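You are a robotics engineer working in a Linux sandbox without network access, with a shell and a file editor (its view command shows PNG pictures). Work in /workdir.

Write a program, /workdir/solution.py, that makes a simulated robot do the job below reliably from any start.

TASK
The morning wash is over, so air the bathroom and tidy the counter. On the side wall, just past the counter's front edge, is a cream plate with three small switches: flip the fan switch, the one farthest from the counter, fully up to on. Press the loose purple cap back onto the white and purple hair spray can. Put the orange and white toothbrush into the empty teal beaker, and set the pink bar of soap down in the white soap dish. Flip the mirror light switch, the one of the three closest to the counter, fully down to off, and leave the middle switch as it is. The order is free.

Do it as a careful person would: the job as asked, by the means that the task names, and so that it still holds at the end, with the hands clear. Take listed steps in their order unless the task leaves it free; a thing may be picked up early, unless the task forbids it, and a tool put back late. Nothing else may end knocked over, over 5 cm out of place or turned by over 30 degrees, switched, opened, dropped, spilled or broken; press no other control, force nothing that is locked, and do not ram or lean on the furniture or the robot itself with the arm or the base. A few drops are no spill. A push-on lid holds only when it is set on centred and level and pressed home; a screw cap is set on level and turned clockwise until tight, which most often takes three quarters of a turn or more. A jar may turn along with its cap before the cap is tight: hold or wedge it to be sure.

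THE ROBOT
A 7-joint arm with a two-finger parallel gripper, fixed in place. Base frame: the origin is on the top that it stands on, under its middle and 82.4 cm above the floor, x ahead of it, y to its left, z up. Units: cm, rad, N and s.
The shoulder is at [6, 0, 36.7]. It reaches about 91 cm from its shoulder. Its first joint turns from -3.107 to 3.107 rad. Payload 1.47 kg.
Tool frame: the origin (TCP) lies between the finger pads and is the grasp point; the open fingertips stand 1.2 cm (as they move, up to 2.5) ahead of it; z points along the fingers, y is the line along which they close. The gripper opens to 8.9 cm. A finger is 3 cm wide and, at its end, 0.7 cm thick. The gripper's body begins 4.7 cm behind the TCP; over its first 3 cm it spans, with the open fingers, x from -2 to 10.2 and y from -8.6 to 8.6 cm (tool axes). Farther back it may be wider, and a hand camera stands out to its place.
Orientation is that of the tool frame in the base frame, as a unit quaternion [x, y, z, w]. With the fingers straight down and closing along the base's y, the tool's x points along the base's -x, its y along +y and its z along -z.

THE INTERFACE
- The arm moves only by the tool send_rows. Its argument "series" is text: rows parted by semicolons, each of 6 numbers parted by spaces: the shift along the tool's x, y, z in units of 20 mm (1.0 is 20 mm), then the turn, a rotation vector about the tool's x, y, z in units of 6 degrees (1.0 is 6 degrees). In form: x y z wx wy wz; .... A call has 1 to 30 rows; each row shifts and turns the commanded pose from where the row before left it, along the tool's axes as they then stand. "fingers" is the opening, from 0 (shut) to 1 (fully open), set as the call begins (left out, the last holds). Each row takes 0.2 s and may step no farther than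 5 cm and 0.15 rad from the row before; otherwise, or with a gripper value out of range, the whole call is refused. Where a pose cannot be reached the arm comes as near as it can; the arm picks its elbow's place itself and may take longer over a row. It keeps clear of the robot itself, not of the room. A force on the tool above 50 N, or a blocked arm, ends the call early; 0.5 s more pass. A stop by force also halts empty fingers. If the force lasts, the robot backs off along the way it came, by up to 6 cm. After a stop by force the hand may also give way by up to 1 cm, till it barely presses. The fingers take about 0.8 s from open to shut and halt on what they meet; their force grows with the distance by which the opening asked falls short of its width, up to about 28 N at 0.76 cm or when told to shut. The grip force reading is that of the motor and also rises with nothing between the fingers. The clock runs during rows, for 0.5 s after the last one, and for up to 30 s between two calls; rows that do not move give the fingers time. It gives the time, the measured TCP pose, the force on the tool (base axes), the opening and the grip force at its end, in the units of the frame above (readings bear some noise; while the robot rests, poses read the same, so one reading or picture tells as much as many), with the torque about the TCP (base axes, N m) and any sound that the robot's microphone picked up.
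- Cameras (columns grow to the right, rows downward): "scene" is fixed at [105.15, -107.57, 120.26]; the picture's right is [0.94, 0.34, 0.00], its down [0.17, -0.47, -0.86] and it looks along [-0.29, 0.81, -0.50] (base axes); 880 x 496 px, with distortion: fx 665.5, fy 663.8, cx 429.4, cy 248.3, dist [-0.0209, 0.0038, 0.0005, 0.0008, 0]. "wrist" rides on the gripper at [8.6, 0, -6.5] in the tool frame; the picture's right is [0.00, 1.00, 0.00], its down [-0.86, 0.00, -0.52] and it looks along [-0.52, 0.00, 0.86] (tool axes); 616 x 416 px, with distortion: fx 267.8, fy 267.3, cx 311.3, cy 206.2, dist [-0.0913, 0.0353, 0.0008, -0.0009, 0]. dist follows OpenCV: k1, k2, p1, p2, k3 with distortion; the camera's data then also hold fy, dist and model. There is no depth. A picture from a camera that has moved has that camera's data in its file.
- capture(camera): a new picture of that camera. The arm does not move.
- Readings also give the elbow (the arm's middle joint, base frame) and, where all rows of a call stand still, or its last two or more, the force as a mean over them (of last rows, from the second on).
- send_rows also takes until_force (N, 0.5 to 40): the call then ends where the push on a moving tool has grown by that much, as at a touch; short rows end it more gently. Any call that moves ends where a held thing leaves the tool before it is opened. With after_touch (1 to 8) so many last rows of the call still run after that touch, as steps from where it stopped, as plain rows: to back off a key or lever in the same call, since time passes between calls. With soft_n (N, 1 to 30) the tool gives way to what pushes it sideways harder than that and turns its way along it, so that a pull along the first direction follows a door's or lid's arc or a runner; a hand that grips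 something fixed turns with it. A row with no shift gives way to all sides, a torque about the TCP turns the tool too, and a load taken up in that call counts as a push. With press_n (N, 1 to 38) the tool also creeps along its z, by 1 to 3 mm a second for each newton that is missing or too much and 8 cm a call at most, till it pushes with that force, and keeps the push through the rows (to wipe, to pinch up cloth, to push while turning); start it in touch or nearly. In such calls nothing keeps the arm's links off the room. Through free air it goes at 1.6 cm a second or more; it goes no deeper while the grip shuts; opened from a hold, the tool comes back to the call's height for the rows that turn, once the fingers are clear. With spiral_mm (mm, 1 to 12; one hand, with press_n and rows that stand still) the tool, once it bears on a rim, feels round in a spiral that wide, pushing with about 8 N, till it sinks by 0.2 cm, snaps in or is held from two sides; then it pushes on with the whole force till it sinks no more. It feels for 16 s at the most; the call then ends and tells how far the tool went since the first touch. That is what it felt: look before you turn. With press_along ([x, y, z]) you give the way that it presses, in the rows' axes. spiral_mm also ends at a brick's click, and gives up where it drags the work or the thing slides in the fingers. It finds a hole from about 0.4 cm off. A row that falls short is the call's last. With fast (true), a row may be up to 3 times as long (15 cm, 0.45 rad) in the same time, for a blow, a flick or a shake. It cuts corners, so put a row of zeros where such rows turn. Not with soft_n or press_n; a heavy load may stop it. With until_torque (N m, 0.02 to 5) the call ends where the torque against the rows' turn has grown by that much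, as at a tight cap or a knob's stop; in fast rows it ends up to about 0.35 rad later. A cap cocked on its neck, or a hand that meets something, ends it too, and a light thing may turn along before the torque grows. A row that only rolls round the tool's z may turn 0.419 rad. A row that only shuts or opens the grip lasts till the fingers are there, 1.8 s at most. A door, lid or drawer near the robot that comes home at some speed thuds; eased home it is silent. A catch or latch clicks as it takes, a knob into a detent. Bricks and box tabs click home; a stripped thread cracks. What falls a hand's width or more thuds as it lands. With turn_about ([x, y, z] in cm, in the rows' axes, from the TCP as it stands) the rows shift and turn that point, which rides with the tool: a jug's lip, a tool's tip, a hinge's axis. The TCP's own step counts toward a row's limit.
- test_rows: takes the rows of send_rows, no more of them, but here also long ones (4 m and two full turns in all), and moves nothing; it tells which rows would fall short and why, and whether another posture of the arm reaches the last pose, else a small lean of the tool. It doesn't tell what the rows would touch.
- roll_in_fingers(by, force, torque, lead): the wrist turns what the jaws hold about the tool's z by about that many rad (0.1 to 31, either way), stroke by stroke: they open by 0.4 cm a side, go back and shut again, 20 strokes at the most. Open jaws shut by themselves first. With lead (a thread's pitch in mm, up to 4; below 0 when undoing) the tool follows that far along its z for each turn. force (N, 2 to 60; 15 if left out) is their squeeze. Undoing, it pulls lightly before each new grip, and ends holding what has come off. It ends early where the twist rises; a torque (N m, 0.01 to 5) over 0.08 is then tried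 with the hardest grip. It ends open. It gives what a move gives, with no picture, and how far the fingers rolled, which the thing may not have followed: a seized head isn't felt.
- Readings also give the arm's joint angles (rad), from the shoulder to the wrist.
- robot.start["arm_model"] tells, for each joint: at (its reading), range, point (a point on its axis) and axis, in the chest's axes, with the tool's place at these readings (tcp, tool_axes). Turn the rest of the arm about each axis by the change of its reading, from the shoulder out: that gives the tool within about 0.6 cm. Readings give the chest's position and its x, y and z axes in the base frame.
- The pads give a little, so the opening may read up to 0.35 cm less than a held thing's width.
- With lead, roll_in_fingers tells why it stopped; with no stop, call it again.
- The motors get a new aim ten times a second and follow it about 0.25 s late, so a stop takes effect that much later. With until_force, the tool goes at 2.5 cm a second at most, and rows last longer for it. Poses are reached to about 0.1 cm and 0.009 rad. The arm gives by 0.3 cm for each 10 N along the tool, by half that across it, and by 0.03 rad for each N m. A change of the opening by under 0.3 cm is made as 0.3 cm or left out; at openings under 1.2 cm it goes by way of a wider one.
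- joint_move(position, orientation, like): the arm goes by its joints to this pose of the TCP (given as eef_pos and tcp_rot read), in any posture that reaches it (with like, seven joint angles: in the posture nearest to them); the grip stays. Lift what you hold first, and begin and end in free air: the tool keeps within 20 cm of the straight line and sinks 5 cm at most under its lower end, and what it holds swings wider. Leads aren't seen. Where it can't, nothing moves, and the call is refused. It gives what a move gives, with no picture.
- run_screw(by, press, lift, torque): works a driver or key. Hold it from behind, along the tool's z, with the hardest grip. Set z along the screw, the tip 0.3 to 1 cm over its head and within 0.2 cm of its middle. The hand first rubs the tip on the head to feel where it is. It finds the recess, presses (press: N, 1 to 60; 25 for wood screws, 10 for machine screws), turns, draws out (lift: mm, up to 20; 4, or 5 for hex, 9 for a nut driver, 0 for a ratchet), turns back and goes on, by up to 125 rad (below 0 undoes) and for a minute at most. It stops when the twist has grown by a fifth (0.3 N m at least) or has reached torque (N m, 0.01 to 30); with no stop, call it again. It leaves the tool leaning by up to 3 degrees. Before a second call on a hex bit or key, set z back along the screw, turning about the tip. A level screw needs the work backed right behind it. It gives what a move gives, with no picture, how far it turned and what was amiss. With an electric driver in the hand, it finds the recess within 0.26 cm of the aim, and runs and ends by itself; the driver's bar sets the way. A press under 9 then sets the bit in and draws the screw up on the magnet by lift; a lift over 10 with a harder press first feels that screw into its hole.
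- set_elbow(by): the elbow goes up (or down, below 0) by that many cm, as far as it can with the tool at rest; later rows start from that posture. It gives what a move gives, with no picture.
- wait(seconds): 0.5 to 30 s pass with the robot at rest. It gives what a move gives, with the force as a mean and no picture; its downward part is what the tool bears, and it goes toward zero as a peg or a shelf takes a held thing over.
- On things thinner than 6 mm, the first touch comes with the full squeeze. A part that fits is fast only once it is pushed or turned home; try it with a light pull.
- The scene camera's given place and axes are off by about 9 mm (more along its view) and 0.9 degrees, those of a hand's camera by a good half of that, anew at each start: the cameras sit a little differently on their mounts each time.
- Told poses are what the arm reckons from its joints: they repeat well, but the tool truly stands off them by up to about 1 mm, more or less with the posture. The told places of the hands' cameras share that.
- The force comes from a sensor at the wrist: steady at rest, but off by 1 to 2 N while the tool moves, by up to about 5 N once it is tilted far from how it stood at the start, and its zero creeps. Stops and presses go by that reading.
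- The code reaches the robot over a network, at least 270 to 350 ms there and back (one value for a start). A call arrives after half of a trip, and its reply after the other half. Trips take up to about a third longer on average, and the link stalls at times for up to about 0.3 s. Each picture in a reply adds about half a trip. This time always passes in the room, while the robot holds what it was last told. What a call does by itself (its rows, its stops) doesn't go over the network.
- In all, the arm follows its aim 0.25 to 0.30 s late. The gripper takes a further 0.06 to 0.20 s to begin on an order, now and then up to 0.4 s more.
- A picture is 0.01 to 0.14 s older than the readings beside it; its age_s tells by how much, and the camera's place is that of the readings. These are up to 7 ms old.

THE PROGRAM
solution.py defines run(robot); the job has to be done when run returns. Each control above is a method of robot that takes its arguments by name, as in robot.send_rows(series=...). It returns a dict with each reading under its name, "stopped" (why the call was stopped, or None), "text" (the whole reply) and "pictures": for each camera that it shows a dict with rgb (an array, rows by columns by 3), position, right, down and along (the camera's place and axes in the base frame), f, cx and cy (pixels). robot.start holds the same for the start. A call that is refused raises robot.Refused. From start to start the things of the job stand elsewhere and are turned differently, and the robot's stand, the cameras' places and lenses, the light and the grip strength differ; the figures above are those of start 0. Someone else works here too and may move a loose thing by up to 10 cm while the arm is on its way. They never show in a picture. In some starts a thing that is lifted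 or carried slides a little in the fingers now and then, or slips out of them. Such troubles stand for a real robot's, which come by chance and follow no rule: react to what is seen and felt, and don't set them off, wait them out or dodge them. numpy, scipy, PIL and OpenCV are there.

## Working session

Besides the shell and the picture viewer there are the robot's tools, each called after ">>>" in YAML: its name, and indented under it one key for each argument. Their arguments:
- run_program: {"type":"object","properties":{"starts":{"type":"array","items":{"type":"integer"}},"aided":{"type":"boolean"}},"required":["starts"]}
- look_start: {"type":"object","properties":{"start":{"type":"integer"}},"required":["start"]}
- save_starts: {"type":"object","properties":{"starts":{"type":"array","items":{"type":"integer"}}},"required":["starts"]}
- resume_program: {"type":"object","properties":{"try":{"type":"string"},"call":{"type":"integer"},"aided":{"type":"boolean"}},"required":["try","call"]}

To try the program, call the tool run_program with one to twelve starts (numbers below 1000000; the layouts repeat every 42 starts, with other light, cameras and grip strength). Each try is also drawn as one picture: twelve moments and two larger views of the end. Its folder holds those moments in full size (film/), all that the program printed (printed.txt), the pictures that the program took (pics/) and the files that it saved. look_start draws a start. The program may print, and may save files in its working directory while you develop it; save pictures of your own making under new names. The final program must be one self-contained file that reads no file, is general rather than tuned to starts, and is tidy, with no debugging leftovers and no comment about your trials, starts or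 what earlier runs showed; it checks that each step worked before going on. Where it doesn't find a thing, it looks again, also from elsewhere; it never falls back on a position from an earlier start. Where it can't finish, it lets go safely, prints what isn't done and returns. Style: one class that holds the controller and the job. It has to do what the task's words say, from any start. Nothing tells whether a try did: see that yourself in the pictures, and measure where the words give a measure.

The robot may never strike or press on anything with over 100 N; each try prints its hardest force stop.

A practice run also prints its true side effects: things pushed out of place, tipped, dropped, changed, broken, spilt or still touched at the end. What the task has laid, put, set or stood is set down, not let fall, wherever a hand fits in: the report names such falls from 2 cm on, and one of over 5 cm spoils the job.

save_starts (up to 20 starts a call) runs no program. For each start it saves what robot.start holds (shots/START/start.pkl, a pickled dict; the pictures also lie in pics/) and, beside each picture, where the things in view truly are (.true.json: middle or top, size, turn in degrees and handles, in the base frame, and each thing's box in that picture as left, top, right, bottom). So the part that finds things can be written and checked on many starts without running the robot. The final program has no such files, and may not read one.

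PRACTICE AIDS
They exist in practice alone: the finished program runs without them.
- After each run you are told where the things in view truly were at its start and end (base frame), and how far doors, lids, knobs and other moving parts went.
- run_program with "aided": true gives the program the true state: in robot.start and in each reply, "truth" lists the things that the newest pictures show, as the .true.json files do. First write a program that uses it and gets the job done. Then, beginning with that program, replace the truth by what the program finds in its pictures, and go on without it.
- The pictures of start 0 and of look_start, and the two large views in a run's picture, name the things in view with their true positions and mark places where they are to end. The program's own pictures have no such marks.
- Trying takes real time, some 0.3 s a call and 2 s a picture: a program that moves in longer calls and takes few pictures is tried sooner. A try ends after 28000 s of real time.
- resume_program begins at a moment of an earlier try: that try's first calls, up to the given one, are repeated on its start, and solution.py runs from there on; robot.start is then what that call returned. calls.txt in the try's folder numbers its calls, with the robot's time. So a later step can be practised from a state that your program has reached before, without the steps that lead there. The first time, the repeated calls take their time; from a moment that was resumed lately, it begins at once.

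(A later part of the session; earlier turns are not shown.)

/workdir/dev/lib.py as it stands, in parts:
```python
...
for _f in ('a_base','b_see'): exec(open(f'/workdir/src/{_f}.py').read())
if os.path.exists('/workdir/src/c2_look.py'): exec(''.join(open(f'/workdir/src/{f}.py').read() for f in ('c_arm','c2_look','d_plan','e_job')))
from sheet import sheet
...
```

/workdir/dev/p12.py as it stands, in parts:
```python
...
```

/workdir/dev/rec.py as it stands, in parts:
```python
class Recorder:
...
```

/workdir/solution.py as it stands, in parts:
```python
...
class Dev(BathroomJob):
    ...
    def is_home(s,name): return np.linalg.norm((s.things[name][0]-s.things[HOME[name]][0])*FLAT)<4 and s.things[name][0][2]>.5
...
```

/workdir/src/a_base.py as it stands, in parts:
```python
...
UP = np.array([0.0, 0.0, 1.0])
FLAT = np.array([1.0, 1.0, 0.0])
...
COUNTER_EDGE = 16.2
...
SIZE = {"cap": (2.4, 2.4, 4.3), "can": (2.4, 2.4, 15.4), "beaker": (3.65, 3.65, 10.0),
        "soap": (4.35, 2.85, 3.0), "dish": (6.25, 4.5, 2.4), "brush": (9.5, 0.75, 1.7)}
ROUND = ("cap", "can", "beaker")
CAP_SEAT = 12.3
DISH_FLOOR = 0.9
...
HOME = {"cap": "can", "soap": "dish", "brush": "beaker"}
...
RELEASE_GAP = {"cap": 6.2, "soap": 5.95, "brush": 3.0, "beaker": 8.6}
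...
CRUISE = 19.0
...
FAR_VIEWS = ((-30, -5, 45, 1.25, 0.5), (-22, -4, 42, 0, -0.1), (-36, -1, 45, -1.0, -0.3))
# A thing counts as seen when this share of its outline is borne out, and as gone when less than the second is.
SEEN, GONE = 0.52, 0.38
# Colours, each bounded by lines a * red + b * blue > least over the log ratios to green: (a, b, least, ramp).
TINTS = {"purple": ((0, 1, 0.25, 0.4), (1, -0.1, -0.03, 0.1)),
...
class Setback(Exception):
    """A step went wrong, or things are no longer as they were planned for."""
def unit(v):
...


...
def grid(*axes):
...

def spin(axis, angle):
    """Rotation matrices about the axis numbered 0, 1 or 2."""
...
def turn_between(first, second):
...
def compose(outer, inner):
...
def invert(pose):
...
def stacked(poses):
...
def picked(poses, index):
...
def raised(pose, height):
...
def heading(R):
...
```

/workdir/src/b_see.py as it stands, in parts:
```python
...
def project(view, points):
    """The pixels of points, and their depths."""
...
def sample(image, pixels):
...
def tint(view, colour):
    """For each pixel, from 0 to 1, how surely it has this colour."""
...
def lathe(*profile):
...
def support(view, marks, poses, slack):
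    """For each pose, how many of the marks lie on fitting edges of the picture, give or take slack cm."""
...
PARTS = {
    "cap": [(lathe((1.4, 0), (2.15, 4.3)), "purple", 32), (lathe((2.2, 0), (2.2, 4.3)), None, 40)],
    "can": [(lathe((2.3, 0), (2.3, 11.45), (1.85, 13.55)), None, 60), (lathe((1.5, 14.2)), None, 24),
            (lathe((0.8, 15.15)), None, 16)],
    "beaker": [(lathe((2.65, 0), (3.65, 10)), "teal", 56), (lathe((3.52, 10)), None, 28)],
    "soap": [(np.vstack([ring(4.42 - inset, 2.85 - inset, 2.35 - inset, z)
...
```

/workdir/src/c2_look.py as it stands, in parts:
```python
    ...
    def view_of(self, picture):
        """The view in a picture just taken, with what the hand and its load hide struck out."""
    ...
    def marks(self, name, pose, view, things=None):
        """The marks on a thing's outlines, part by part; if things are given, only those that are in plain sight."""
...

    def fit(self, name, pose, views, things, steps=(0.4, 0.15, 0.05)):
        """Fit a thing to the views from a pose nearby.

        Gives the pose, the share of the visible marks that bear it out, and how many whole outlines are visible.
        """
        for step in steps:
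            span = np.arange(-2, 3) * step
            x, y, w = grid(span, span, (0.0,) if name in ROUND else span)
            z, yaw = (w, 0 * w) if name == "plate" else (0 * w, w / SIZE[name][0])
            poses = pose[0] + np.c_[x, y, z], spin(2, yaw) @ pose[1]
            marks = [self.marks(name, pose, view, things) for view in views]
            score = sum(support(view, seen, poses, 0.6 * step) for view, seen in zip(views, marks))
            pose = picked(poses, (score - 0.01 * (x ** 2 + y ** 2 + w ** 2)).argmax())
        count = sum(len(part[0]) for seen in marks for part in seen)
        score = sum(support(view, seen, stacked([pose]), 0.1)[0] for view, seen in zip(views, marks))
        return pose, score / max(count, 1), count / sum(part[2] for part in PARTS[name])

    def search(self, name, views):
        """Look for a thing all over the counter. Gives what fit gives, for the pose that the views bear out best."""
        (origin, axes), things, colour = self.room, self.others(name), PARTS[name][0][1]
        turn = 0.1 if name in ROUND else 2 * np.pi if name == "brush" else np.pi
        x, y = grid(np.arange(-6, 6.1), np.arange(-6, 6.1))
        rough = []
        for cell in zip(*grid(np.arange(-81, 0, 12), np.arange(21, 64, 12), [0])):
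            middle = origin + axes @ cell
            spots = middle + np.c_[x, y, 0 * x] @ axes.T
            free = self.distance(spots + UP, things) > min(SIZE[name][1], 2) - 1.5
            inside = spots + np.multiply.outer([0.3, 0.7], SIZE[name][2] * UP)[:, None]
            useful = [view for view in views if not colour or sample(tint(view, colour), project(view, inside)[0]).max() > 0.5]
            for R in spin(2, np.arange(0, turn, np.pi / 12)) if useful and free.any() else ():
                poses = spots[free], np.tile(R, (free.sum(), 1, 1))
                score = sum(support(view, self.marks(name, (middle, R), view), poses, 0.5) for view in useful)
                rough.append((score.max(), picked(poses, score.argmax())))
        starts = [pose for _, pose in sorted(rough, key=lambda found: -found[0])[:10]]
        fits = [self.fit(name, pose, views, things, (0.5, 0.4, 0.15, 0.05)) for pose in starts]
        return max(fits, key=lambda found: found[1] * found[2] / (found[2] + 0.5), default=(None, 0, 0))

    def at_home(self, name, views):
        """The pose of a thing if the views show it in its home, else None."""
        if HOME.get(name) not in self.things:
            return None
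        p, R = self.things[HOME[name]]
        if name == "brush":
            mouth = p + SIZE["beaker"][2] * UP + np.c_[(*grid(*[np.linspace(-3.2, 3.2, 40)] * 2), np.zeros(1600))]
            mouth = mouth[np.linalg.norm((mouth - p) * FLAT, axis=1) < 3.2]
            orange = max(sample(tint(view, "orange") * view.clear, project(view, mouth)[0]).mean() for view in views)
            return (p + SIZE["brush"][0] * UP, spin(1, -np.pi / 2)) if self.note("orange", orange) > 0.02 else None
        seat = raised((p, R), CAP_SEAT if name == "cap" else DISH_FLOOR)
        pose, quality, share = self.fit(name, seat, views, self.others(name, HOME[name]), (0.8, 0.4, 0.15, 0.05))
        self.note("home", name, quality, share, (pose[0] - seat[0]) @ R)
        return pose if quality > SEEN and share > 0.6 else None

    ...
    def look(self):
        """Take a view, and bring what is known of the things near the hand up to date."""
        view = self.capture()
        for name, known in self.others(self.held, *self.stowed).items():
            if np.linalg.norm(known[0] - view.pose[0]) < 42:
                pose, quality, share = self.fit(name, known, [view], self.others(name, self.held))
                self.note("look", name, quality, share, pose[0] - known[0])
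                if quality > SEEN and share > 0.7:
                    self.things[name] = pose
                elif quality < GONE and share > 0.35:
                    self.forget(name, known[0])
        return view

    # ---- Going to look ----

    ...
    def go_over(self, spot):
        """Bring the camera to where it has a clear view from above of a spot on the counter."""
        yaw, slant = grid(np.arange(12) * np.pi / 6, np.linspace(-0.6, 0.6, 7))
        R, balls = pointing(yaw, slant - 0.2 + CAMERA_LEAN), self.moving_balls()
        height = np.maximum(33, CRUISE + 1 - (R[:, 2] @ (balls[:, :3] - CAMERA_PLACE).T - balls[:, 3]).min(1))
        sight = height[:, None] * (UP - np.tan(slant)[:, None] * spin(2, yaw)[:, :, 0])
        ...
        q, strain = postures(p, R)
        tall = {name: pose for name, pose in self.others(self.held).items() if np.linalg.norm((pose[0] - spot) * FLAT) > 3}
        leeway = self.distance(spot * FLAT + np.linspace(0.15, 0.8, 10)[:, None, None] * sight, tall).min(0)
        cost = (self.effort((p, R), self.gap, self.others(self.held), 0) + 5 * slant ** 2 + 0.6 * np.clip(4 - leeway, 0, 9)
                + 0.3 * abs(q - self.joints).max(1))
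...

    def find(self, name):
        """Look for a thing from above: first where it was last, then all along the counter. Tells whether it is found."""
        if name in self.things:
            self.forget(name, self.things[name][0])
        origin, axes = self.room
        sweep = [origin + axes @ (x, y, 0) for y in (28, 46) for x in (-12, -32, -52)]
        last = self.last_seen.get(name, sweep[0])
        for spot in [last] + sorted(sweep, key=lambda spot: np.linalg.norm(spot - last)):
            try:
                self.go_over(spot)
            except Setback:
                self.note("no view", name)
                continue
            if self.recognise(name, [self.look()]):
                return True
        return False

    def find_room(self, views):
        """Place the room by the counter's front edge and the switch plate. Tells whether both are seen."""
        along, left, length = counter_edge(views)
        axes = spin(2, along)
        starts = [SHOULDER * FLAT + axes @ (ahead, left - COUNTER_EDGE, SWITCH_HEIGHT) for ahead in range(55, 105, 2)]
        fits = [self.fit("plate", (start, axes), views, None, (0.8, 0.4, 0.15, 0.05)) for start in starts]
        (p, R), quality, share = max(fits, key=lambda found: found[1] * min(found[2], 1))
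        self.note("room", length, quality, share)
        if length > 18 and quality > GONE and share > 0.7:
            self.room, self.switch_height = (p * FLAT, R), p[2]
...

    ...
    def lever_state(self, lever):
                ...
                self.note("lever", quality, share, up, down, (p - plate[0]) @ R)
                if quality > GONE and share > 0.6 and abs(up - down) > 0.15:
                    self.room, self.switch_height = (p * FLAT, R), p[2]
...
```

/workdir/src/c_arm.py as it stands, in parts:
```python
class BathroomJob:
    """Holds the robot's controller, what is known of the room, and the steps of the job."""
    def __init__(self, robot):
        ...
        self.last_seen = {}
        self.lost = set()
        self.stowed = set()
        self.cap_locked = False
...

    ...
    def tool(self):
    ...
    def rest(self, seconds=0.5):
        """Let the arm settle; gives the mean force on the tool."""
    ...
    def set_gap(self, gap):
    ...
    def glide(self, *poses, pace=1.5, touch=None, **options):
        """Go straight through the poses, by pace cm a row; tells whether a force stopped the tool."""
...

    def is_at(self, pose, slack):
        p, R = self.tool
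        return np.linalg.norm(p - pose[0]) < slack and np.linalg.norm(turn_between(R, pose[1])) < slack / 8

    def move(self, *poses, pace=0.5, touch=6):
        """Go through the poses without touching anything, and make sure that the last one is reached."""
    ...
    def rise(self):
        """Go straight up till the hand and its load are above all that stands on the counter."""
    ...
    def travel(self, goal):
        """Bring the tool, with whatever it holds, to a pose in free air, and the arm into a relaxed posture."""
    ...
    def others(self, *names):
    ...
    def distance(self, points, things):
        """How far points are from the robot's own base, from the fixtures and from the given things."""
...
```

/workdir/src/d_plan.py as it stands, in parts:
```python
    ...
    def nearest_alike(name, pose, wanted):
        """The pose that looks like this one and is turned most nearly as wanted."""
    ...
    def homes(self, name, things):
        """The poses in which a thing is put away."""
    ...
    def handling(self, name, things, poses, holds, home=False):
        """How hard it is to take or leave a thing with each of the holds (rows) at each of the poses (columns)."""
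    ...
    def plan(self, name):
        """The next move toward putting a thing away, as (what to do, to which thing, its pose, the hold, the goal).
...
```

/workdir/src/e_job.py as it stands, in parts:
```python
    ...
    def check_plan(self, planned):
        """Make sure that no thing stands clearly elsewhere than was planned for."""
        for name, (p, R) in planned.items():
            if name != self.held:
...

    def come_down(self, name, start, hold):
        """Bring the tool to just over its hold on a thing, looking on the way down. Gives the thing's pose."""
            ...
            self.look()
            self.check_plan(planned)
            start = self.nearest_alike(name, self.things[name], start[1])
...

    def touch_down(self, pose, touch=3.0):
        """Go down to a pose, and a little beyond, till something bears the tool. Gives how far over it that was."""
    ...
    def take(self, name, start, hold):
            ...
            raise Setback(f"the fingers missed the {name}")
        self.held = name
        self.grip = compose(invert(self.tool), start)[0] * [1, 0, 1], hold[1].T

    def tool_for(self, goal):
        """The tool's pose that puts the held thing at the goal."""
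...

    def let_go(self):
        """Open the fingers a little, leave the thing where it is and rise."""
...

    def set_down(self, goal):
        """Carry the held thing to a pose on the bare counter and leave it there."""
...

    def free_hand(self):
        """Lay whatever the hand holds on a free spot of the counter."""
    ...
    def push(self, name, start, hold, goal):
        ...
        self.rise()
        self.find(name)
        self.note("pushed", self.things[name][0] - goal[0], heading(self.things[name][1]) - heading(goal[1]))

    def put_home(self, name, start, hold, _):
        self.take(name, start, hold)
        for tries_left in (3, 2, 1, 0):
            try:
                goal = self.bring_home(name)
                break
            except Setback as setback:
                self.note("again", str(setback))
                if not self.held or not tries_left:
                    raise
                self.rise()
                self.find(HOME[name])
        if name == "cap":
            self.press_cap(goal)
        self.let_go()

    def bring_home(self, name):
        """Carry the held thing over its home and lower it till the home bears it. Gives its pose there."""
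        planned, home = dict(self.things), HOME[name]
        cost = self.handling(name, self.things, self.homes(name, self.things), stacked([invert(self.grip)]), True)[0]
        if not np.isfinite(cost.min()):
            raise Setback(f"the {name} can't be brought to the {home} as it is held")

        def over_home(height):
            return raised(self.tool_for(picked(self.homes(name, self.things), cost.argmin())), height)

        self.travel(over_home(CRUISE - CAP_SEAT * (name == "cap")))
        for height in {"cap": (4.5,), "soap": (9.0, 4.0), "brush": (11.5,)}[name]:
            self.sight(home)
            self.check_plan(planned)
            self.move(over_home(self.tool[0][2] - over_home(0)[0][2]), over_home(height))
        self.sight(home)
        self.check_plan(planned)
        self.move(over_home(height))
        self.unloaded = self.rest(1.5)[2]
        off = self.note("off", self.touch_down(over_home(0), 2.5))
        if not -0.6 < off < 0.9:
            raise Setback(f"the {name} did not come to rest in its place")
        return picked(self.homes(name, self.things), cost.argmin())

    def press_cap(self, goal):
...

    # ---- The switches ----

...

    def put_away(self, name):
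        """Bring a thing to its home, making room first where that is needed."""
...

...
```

```bash
cd /workdir && cp -r src old/src_pre_see && python3 - <<'E'
s=open('src/a_base.py').read()
s=s.replace('''# A thing counts as seen when this share of its outline is borne out, and as gone when less than the second is.
SEEN, GONE = 0.52, 0.38
''','''# The share of its outline that a picture bears out when a thing is well seen. Against that, a fit counts as a
# sighting above SEEN, and the thing counts as gone below GONE.
WELL_SEEN = {"cap": 0.8, "can": 0.75, "beaker": 0.8, "soap": 0.8, "dish": 0.9, "brush": 0.68, "plate": 0.7}
SEEN, GONE = 0.7, 0.55
''')
open('src/a_base.py','w').write(s)

s=open('src/c2_look.py').read()
s=s.replace("return pose, score / max(count, 1), count","return pose, score / max(count, 1) / WELL_SEEN[name], count")
s=s.replace("Gives the pose, the share of the visible marks that bear it out, and how many whole outlines are visible.","Gives the pose, how well the visible marks bear it out, and how many whole outlines they amount to.")
s=s.replace("steps=(0.4, 0.15, 0.05)","steps=(0.8, 0.4, 0.15, 0.05)").replace(", (0.8, 0.4, 0.15, 0.05))",")")
a=s.index("    def search("); b=s.index("    # ---- Going to look")
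s=s[:a]+'''    def search(self, name, views, things, height=0.0):
        """Look for a thing at a height all over the counter. Gives the pose that the views bear out best, or None."""
        (origin, axes), colour = self.room, PARTS[name][0][1]
        turn = 0.1 if name in ROUND else 2 * np.pi if name == "brush" else np.pi
        x, y = grid(np.arange(-6, 6.1), np.arange(-6, 6.1))
        rough = []
        for cell in zip(*grid(np.arange(-81, 0, 12), np.arange(COUNTER_EDGE + 6, 60, 12), [height])):
            middle = origin + axes @ cell
            spots = middle + np.c_[x, y, 0 * x] @ axes.T
            spots = spots[self.distance(spots + UP, things) > min(SIZE[name][1], 2) - 1.5]
            useful = [view for view in views if len(spots) and (not colour or sample(
                tint(view, colour), project(view, spots + 0.6 * SIZE[name][2] * UP)[0]).max() > 0.5)]
            for R in spin(2, np.arange(0, turn, np.pi / 12)) if useful else ():
                poses = spots, np.tile(R, (len(spots), 1, 1))
                score = sum(support(view, self.marks(name, (middle, R), view), poses, 0.5) for view in useful)
                rough.append((score.max(), picked(poses, score.argmax())))
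        fits = [self.fit(name, pose, views, things) for _, pose in sorted(rough, key=lambda found: -found[0])[:10]]
        self.note("search", name, height, *max(((f[1], f[2]) for f in fits if f[2] > 0.75), default=(0, 0)))
        fits = [(quality * share / (share + 0.5), pose) for pose, quality, share in fits if quality > SEEN and share > 0.75]
        return max(fits, key=lambda found: found[0])[1] if fits else None

    def recognise(self, name, views):
        """Find a thing in the views, in its home or on the counter. Tells whether it is there."""
        pose, home = None, self.things.get(HOME.get(name))
        self.things.pop(name, None)
        if name in ("cap", "can") and not self.held == "cap":
            on_can = self.search("cap", views, self.others("cap", "can"), CAP_SEAT)
            if on_can:
                self.things.update(cap=on_can, can=raised(on_can, -CAP_SEAT))
                return True
        elif name == "soap" and home:
            pose, quality, share = self.fit(name, raised(home, DISH_FLOOR), views, self.others("dish"))
            self.note("in dish", quality, share, (pose[0] - home[0]) @ home[1])
            pose = pose if quality > SEEN and share > 0.6 else None
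        elif name == "brush" and home:
            mouth = home[0] + lathe(*[(r, SIZE["beaker"][2]) for r in np.sqrt(np.arange(0.2, 10, 0.4))])
            if self.note("orange", max(sample(tint(view, "orange") * view.clear, project(view, mouth)[0]).mean() for view in views)) > 0.02:
                pose = home[0] + SIZE["brush"][0] * UP, spin(1, -np.pi / 2)
        pose = pose or self.search(name, views, self.things)
        if pose:
            self.things[name] = pose
        return name in self.things

    def forget(self, name, place):
        """A thing is no longer where it was known to be; it will be looked for around this place."""
        for gone in [name] + [inside for inside in self.stowed if HOME[inside] == name]:
            self.things.pop(gone, None)
            self.last_seen[gone] = place * FLAT

    def look(self):
        """Take a view, and bring what is known of the things near the hand up to date."""
        view = self.capture()
        for name, known in self.others(*self.stowed).items():
            if np.linalg.norm(known[0] - view.pose[0]) < 42:
                pose, quality, share = self.fit(name, known, [view], self.others(name))
                self.note("look", name, quality, share, pose[0] - known[0])
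                if quality > SEEN and share > 0.7:
                    self.things[name] = pose
                elif share > 0.35 and quality < GONE * 0.75 ** self.false_alarms[name]:
                    self.forget(name, known[0])
        return view

'''+s[b:]
a=s.index("    def find(self"); b=s.index("    def find_room")
s=s[:a]+'''    def find(self, name):
        """Look for a thing from above: first where it was last, then all along the counter. Tells whether it is found."""
        origin, axes = self.room
        sweep = [origin + axes @ (x, y, 0) for y in (28, 46) for x in (-12, -32, -52)]
        missed = name not in self.things
        last = self.last_seen.get(name, sweep[0]) if missed else self.things[name][0] * FLAT
        for spot in [last] + sorted(sweep, key=lambda spot: np.linalg.norm(spot - last)):
            try:
                self.go_over(spot)
            except Setback as setback:
                self.note("no view", name, str(setback))
                continue
            if self.recognise(name, [self.look()]):
                self.false_alarms[name] += missed and np.linalg.norm(self.things[name][0] - last) < 0.7
                return True
        return False

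    def find_missing(self):
        """Look for every thing whose place isn't known, other than those already sought in vain."""
        for name in SIZE:
            if name not in {*self.things, *self.lost, self.held} and not self.find(name):
                self.lost.add(name)

'''+s[b:]
s=s.replace("quality > GONE and share > 0.7","quality > SEEN and share > 0.7").replace("quality > GONE and share > 0.6","quality > SEEN and share > 0.6")
s=s.replace("self.others(self.held).items() if np","self.things.items() if np").replace("self.gap, self.others(self.held), 0)","self.gap, self.things, 0)")
open('src/c2_look.py','w').write(s)

s=open('src/c_arm.py').read()
s=s.replace("        self.lost = set()\n","        self.false_alarms = dict.fromkeys(SIZE, 0)\n        self.lost = set()\n").replace("self.others(self.held)","self.things")
s=s.replace('''    def is_at(self''','''    def bear_down(self, *poses):
        """Press lightly downward while going through the poses; gives the force on the tool at the end."""
        self.glide(*poses, pace=0.4, press_n=5.5, press_along=(-self.tool[1][2]).tolist())
        return self.rest(1.0)

    def is_at(self''')
open('src/c_arm.py','w').write(s)

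s=open('src/e_job.py').read()
a=s.index("        for name, (p, R) in planned"); b=s.index("    def come_down")
s=s[:a]+'''        self.look()
        for name, (p, R) in planned.items():
            now = self.nearest_alike(name, self.things[name], R) if name in self.things else None
            if now is None or np.linalg.norm(now[0] - p) > 1.0 or np.linalg.norm(turn_between(R, now[1])) > 0.2:
                raise Setback(f"the {name} is no longer where it was")

'''+s[b:]
s=s.replace('"""Make sure that no thing stands','"""Look, and make sure that no thing stands').replace("            self.look()\n            self.check_plan","            self.check_plan")
s=s.replace("        self.held = name\n","        self.held = name\n        del self.things[name]\n")
a=s.index("    def let_go"); b=s.index("    def set_down")
s=s[:a]+'''    def let_go(self, load=None):
        """Open the fingers a little, leave the thing where it is and rise.

        With load, the upward force on the tool as it carried the thing, make sure that nothing clings to them.
        """
        name, self.held = self.held, None
        self.things[name] = compose(self.tool, self.grip)
        self.set_gap(RELEASE_GAP[name])
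        p, R = self.tool
        for gap in (6.4, 5.8, 6.9) if load is not None else ():
            self.glide(raised((p, R), 1.6), pace=0.3)
            if self.note("relief", self.rest(1.5)[2] - load) > 0.2:
                break
            self.touch_down((p, R))
            self.set_gap(gap)
        if name == "brush" and self.things[name][1][2, 0] > 0.7:
            self.glide((p - 4.5 * R[:, 2] + 2 * UP, R), pace=0.5, touch=6)
        self.rise()

'''+s[b:]
s=s.replace('''            p, R = self.tool
            self.glide((p + shift, R), pace=0.4, press_n=6, press_along=(-R[2]).tolist())
''','''            self.bear_down((self.tool[0] + shift, self.tool[1]))
''')
s=s.replace('''        self.find(name)
        self.note("pushed", self.things[name][0] - goal[0], heading(self.things[name][1]) - heading(goal[1]))
''','')
a=s.index("    def put_home"); b=s.index("    # ---- The switches")
s=s[:a]+'''    def put_home(self, name, start, hold, _):
        self.take(name, start, hold)
        for tries_left in (2, 1, 0):
            try:
                load = self.bring_home(name)
                break
            except Setback as setback:
                self.note("again", str(setback))
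                if not self.held or not tries_left or not self.find(HOME[name]):
                    raise
                self.find_missing()
        if name == "cap":
            self.press_cap(load)
        self.let_go(load if name == "soap" else None)

    def bring_home(self, name):
        """Carry the held thing over its home and lower it till the home bears it.

        Gives the upward force on the tool as it was just before.
        """
        planned, home = dict(self.things), HOME[name]
        if home not in planned:
            raise Setback(f"the {home} is not to be seen")
        cost = self.handling(name, planned, self.homes(name, planned), stacked([invert(self.grip)]), True)[0]
        if not np.isfinite(cost.min()):
            raise Setback(f"the {name} can't be brought to the {home} as it is held")

        def over_home(height):
            return raised(self.tool_for(picked(self.homes(name, self.things), cost.argmin())), height)

        self.travel(over_home(CRUISE - CAP_SEAT * (name == "cap")))
        for height in {"cap": (4.5, 4.5), "soap": (9.0, 4.0, 4.0), "brush": (11.5, 11.5)}[name]:
            self.check_plan(planned)
            self.move(over_home(self.tool[0][2] - over_home(0)[0][2]), over_home(height))
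        load = self.rest(1.5)[2]
        off = self.seat_cap(over_home(0)) if name == "cap" else self.touch_down(over_home(0), 2.5)
        if not -0.6 < self.note("off", off) < 0.95:
            raise Setback(f"the {name} did not come to rest in its place")
        if name == "brush":
            self.check_plan({home: planned[home]})
        return load

    def seat_cap(self, pose):
        """Lower the cap over the can's top. Gives how far over the pose it comes to rest.

        Where its rim lands on the can instead, the torque tells on which side, and the cap is moved that way.
        """
        for _ in range(7):
            force, torque = self.rest(1.0), np.array(self.reading["wrist_torque"])
            off = self.touch_down(pose, 2.5)
            if not 0.95 < off < 4:
                break
            push = self.bear_down(*[self.tool] * 8) - force
            rim = self.tool[1] @ self.grip[0]
            twist = 100 * (np.array(self.reading["wrist_torque"]) - torque) - np.cross(rim, push)
            self.note("rim", off, np.cross(UP, twist) / push[2])
            pose = pose[0] + unit(np.cross(UP, twist)) * (0.3 if off < 2.6 else 0.7), pose[1]
            self.glide(raised(self.tool, 1.0), pace=0.3)
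            self.move(raised(pose, off + 1.0), pace=0.2)
        return off

    def press_cap(self, load):
        """Press the cap home; once it is fast, the can comes along when the cap is lifted a little."""
        for push in (16, 23, 30):
            self.glide(raised(self.tool, -3), pace=0.15, touch=push)
            self.glide(raised(self.tool, 1.2), pace=0.2)
            self.cap_locked = self.note("weight", load - self.rest(1.5)[2]) > 0.55
            self.touch_down(raised(self.tool, -0.6), 2.5)
            if self.cap_locked:
                return
        raise Setback("the cap did not lock on the can")

'''+s[b:]
a=s.index("    def put_away")
s=s[:a]+'''    def is_home(self, name):
        (p, R), home = self.things[name], self.things[HOME[name]]
        along, across, up = abs((p - home[0]) @ home[1])
        if name == "soap":
            return up > 0.5 and along < 1.6 and across < 1.2 and abs(R[:, 0] @ home[1][:, 1]) < 0.35
        return up > 5 and (name != "cap" or self.cap_locked)

    def put_away(self, name):
        """Bring a thing to its home, making room first where that is needed, and see that it is there."""
        for _ in range(5):
            self.find_missing()
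            for needed in (name, HOME[name]):
                if needed not in self.things:
                    self.lost.discard(needed)
                    raise Setback(f"the {needed} is not to be seen")
            if self.is_home(name):
                self.stowed.add(name)
                return
            move, moved, *how = self.plan(name)
            move(moved, *how)
            self.find(moved)
        raise Setback(f"the {name} is not in its place")

    def attempt(self, step, *arguments, tries=6):
        """Do a step, starting it anew after a setback. Gives the last setback if it can't be done."""
        for _ in range(tries):
            try:
                self.free_hand()
                return step(*arguments)
            except Setback as setback:
                trouble = self.note("SETBACK", str(setback))
                with contextlib.suppress(Setback):
                    self.rise()
        return trouble

    def drop_off(self):
        """As a last resort, leave what the hand holds on whatever lies under it."""
        with contextlib.suppress(Setback):
            if self.held:
                self.glide((self.tool[0] * FLAT, self.tool[1]), pace=0.3, touch=3)
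                self.let_go()

    def run(self):
        steps = {"the mirror light is not switched off": (self.flip, 1, -1),
                 "the fan is not switched on": (self.flip, -1, 1),
                 "the soap is not in its dish": (self.put_away, "soap"),
                 "the cap is not on the can": (self.put_away, "cap"),
                 "the toothbrush is not in the beaker": (self.put_away, "brush")}
        lost = self.attempt(self.survey, tries=2)
        troubles = {undone: lost or self.attempt(*step) for undone, step in steps.items()}
        if self.attempt(self.rise, tries=2):
            self.drop_off()
        report = [f"Not done: {undone}: {trouble}." for undone, trouble in troubles.items() if trouble]
        print("\\n".join(report) or "The job is done.")


def run(robot):
    BathroomJob(robot).run()
'''
open('src/e_job.py','w').write(s)
E
cat > dev/watch.py <<'E'

import pickle
np.set_printoptions(precision=2,suppress=True,linewidth=170)
NAMES={'hair spray can':'can','tooth beaker':'beaker','toothbrush':'brush','bar of soap':'soap','soap dish':'dish','lid':'cap'}
class Dev(BathroomJob):
    log=[]; said=[]; T={}; f=open('notes.txt','w')
    def note(s,*a):
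        t=' '.join(['%.0f'%s.reading['clock']]+[str(np.round(v,2)) if not isinstance(v,str) else v for v in a])
        s.f.write(t+'\n'); s.f.flush()
        if a[0] in('SETBACK','again') and len(s.said)<3: s.said.append(t); print(t)
        return a[-1]
    def take_truth(s,tr):
        for t in tr:
            k=NAMES.get(t['name'])
            if k=='cap' and abs(t['size'][0]-4.8)>.11: continue
            old=s.T.get(t['name']); s.T[t['name']]=t
            if k and k==s.held:
                e=compose(s.tool,s.grip); c=e[0]+e[1][:,2]*SIZE[k][2]/2; d=s.tool[1].T@(np.array(t['centre'])-c); dt=t['tilt']-np.degrees(np.arccos(e[1][2,2]))
                s.note('T held',k,d,dt)
            elif k and old and np.linalg.norm(np.subtract(t['centre'],old['centre']))>.6: s.note('T MOVED',k,np.subtract(t['centre'],old['centre']),'tilt',t['tilt'],'tcp',s.tool[0]-old['centre'])
    def errors(s):
        e={k:np.linalg.norm((s.things[k][0]-s.T[n]['centre'])[:2]) for n,k in NAMES.items() if k in s.things and n in s.T}
        s.note('T err',' '.join('%s %.2f'%i for i in e.items()))
    def capture(s):
        import sys
        r=s.robot.capture(camera='wrist'); s.take_truth(r.get('truth',()))
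        who={'views_from':'lever' if sys._getframe(2).f_code.co_name=='lever_state' else 'survey'}.get(sys._getframe(1).f_code.co_name,sys._getframe(3).f_code.co_name)
        s.log.append(dict(name=who,pic=r['pictures']['wrist'],tool=s.tool,gap=s.gap,held=s.held,grip=s.grip,truth=r.get('truth',()),q=s.reading['joint angles'],t=s.reading['clock'],all=dict(s.T),things=dict(s.things),room=s.room,mount=s.mount_error))
        s.note('pic',len(s.log)-1,who)
        return s.view_of(r['pictures']['wrist'])
    def survey(s):
        s.take_truth(s.robot.start.get('truth',())); BathroomJob.survey(s); s.errors(); s.room_error()
    def room_error(s):
        f=s.T.get('fan switch')
        if f: Y=unit(f['axis']); o=(np.array(f['pivot'])+4.6*Y)*FLAT; s.note('T room',(s.room[0]-o)@s.room[1]+(s.switch_height-32.6)*UP,np.degrees(s.room[1][:,0]@Y))
    def lever_state(s,l): r=BathroomJob.lever_state(s,l); s.room_error(); return r
    def look(s): v=BathroomJob.look(s); s.errors(); return v
def run(robot):
    j=Dev(Recorder(robot))
    try: j.run()
    finally: pickle.dump(j.log,open('log.pkl','wb'))
E
cat > mk.sh <<'E'
#!/bin/bash
cd /workdir; cat src/a_base.py src/b_see.py src/c_arm.py src/c2_look.py src/d_plan.py src/e_job.py dev/rec.py dev/watch.py "$@" > solution.py; python3 -m py_compile solution.py
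E
./mk.sh; (python3 dev/p12.py 0 | head -2)
```

```text
t0 room [ 0.06 -0.14] 0.1 z32.40 q1.02 | beaker 0.31 0 q0.00 s1.0 | can 0.14 0 q0.00 s1.1 | dish 0.19 0 q0.00 s1.0 | cap 0.33 0 q0.00 s0.8 | soap 0.09 0 q0.00 s1.0 | brush 0.03 0 q0.00 s0.9  6s
11 room [-0.16 -0.13] 0.0 z32.75 q0.96 | beaker 0.10 0 q0.00 s0.9 | can 0.29 0 q0.00 s0.7 | dish 0.17 -1 q0.00 s0.8 | cap 0.23 0 q0.00 s0.9 | soap 0.18 -1 q0.00 s1.0 | brush 0.05 -1 q0.00 s0.9  5sTraceback (most recent call last):
  File "/workdir/dev/p12.py", line 9, in <module>
    print(line,'%.0fs'%(time.time()-t),flush=True)
    ~~~~~^^^^^^^^^^^^^^^^^^^^^^^^^^^^^^^^^^^^^^^^^
BrokenPipeError: [Errno 32] Broken pipe
Exception ignored on flushing sys.stdout:
BrokenPipeError: [Errno 32] Broken pipe
```

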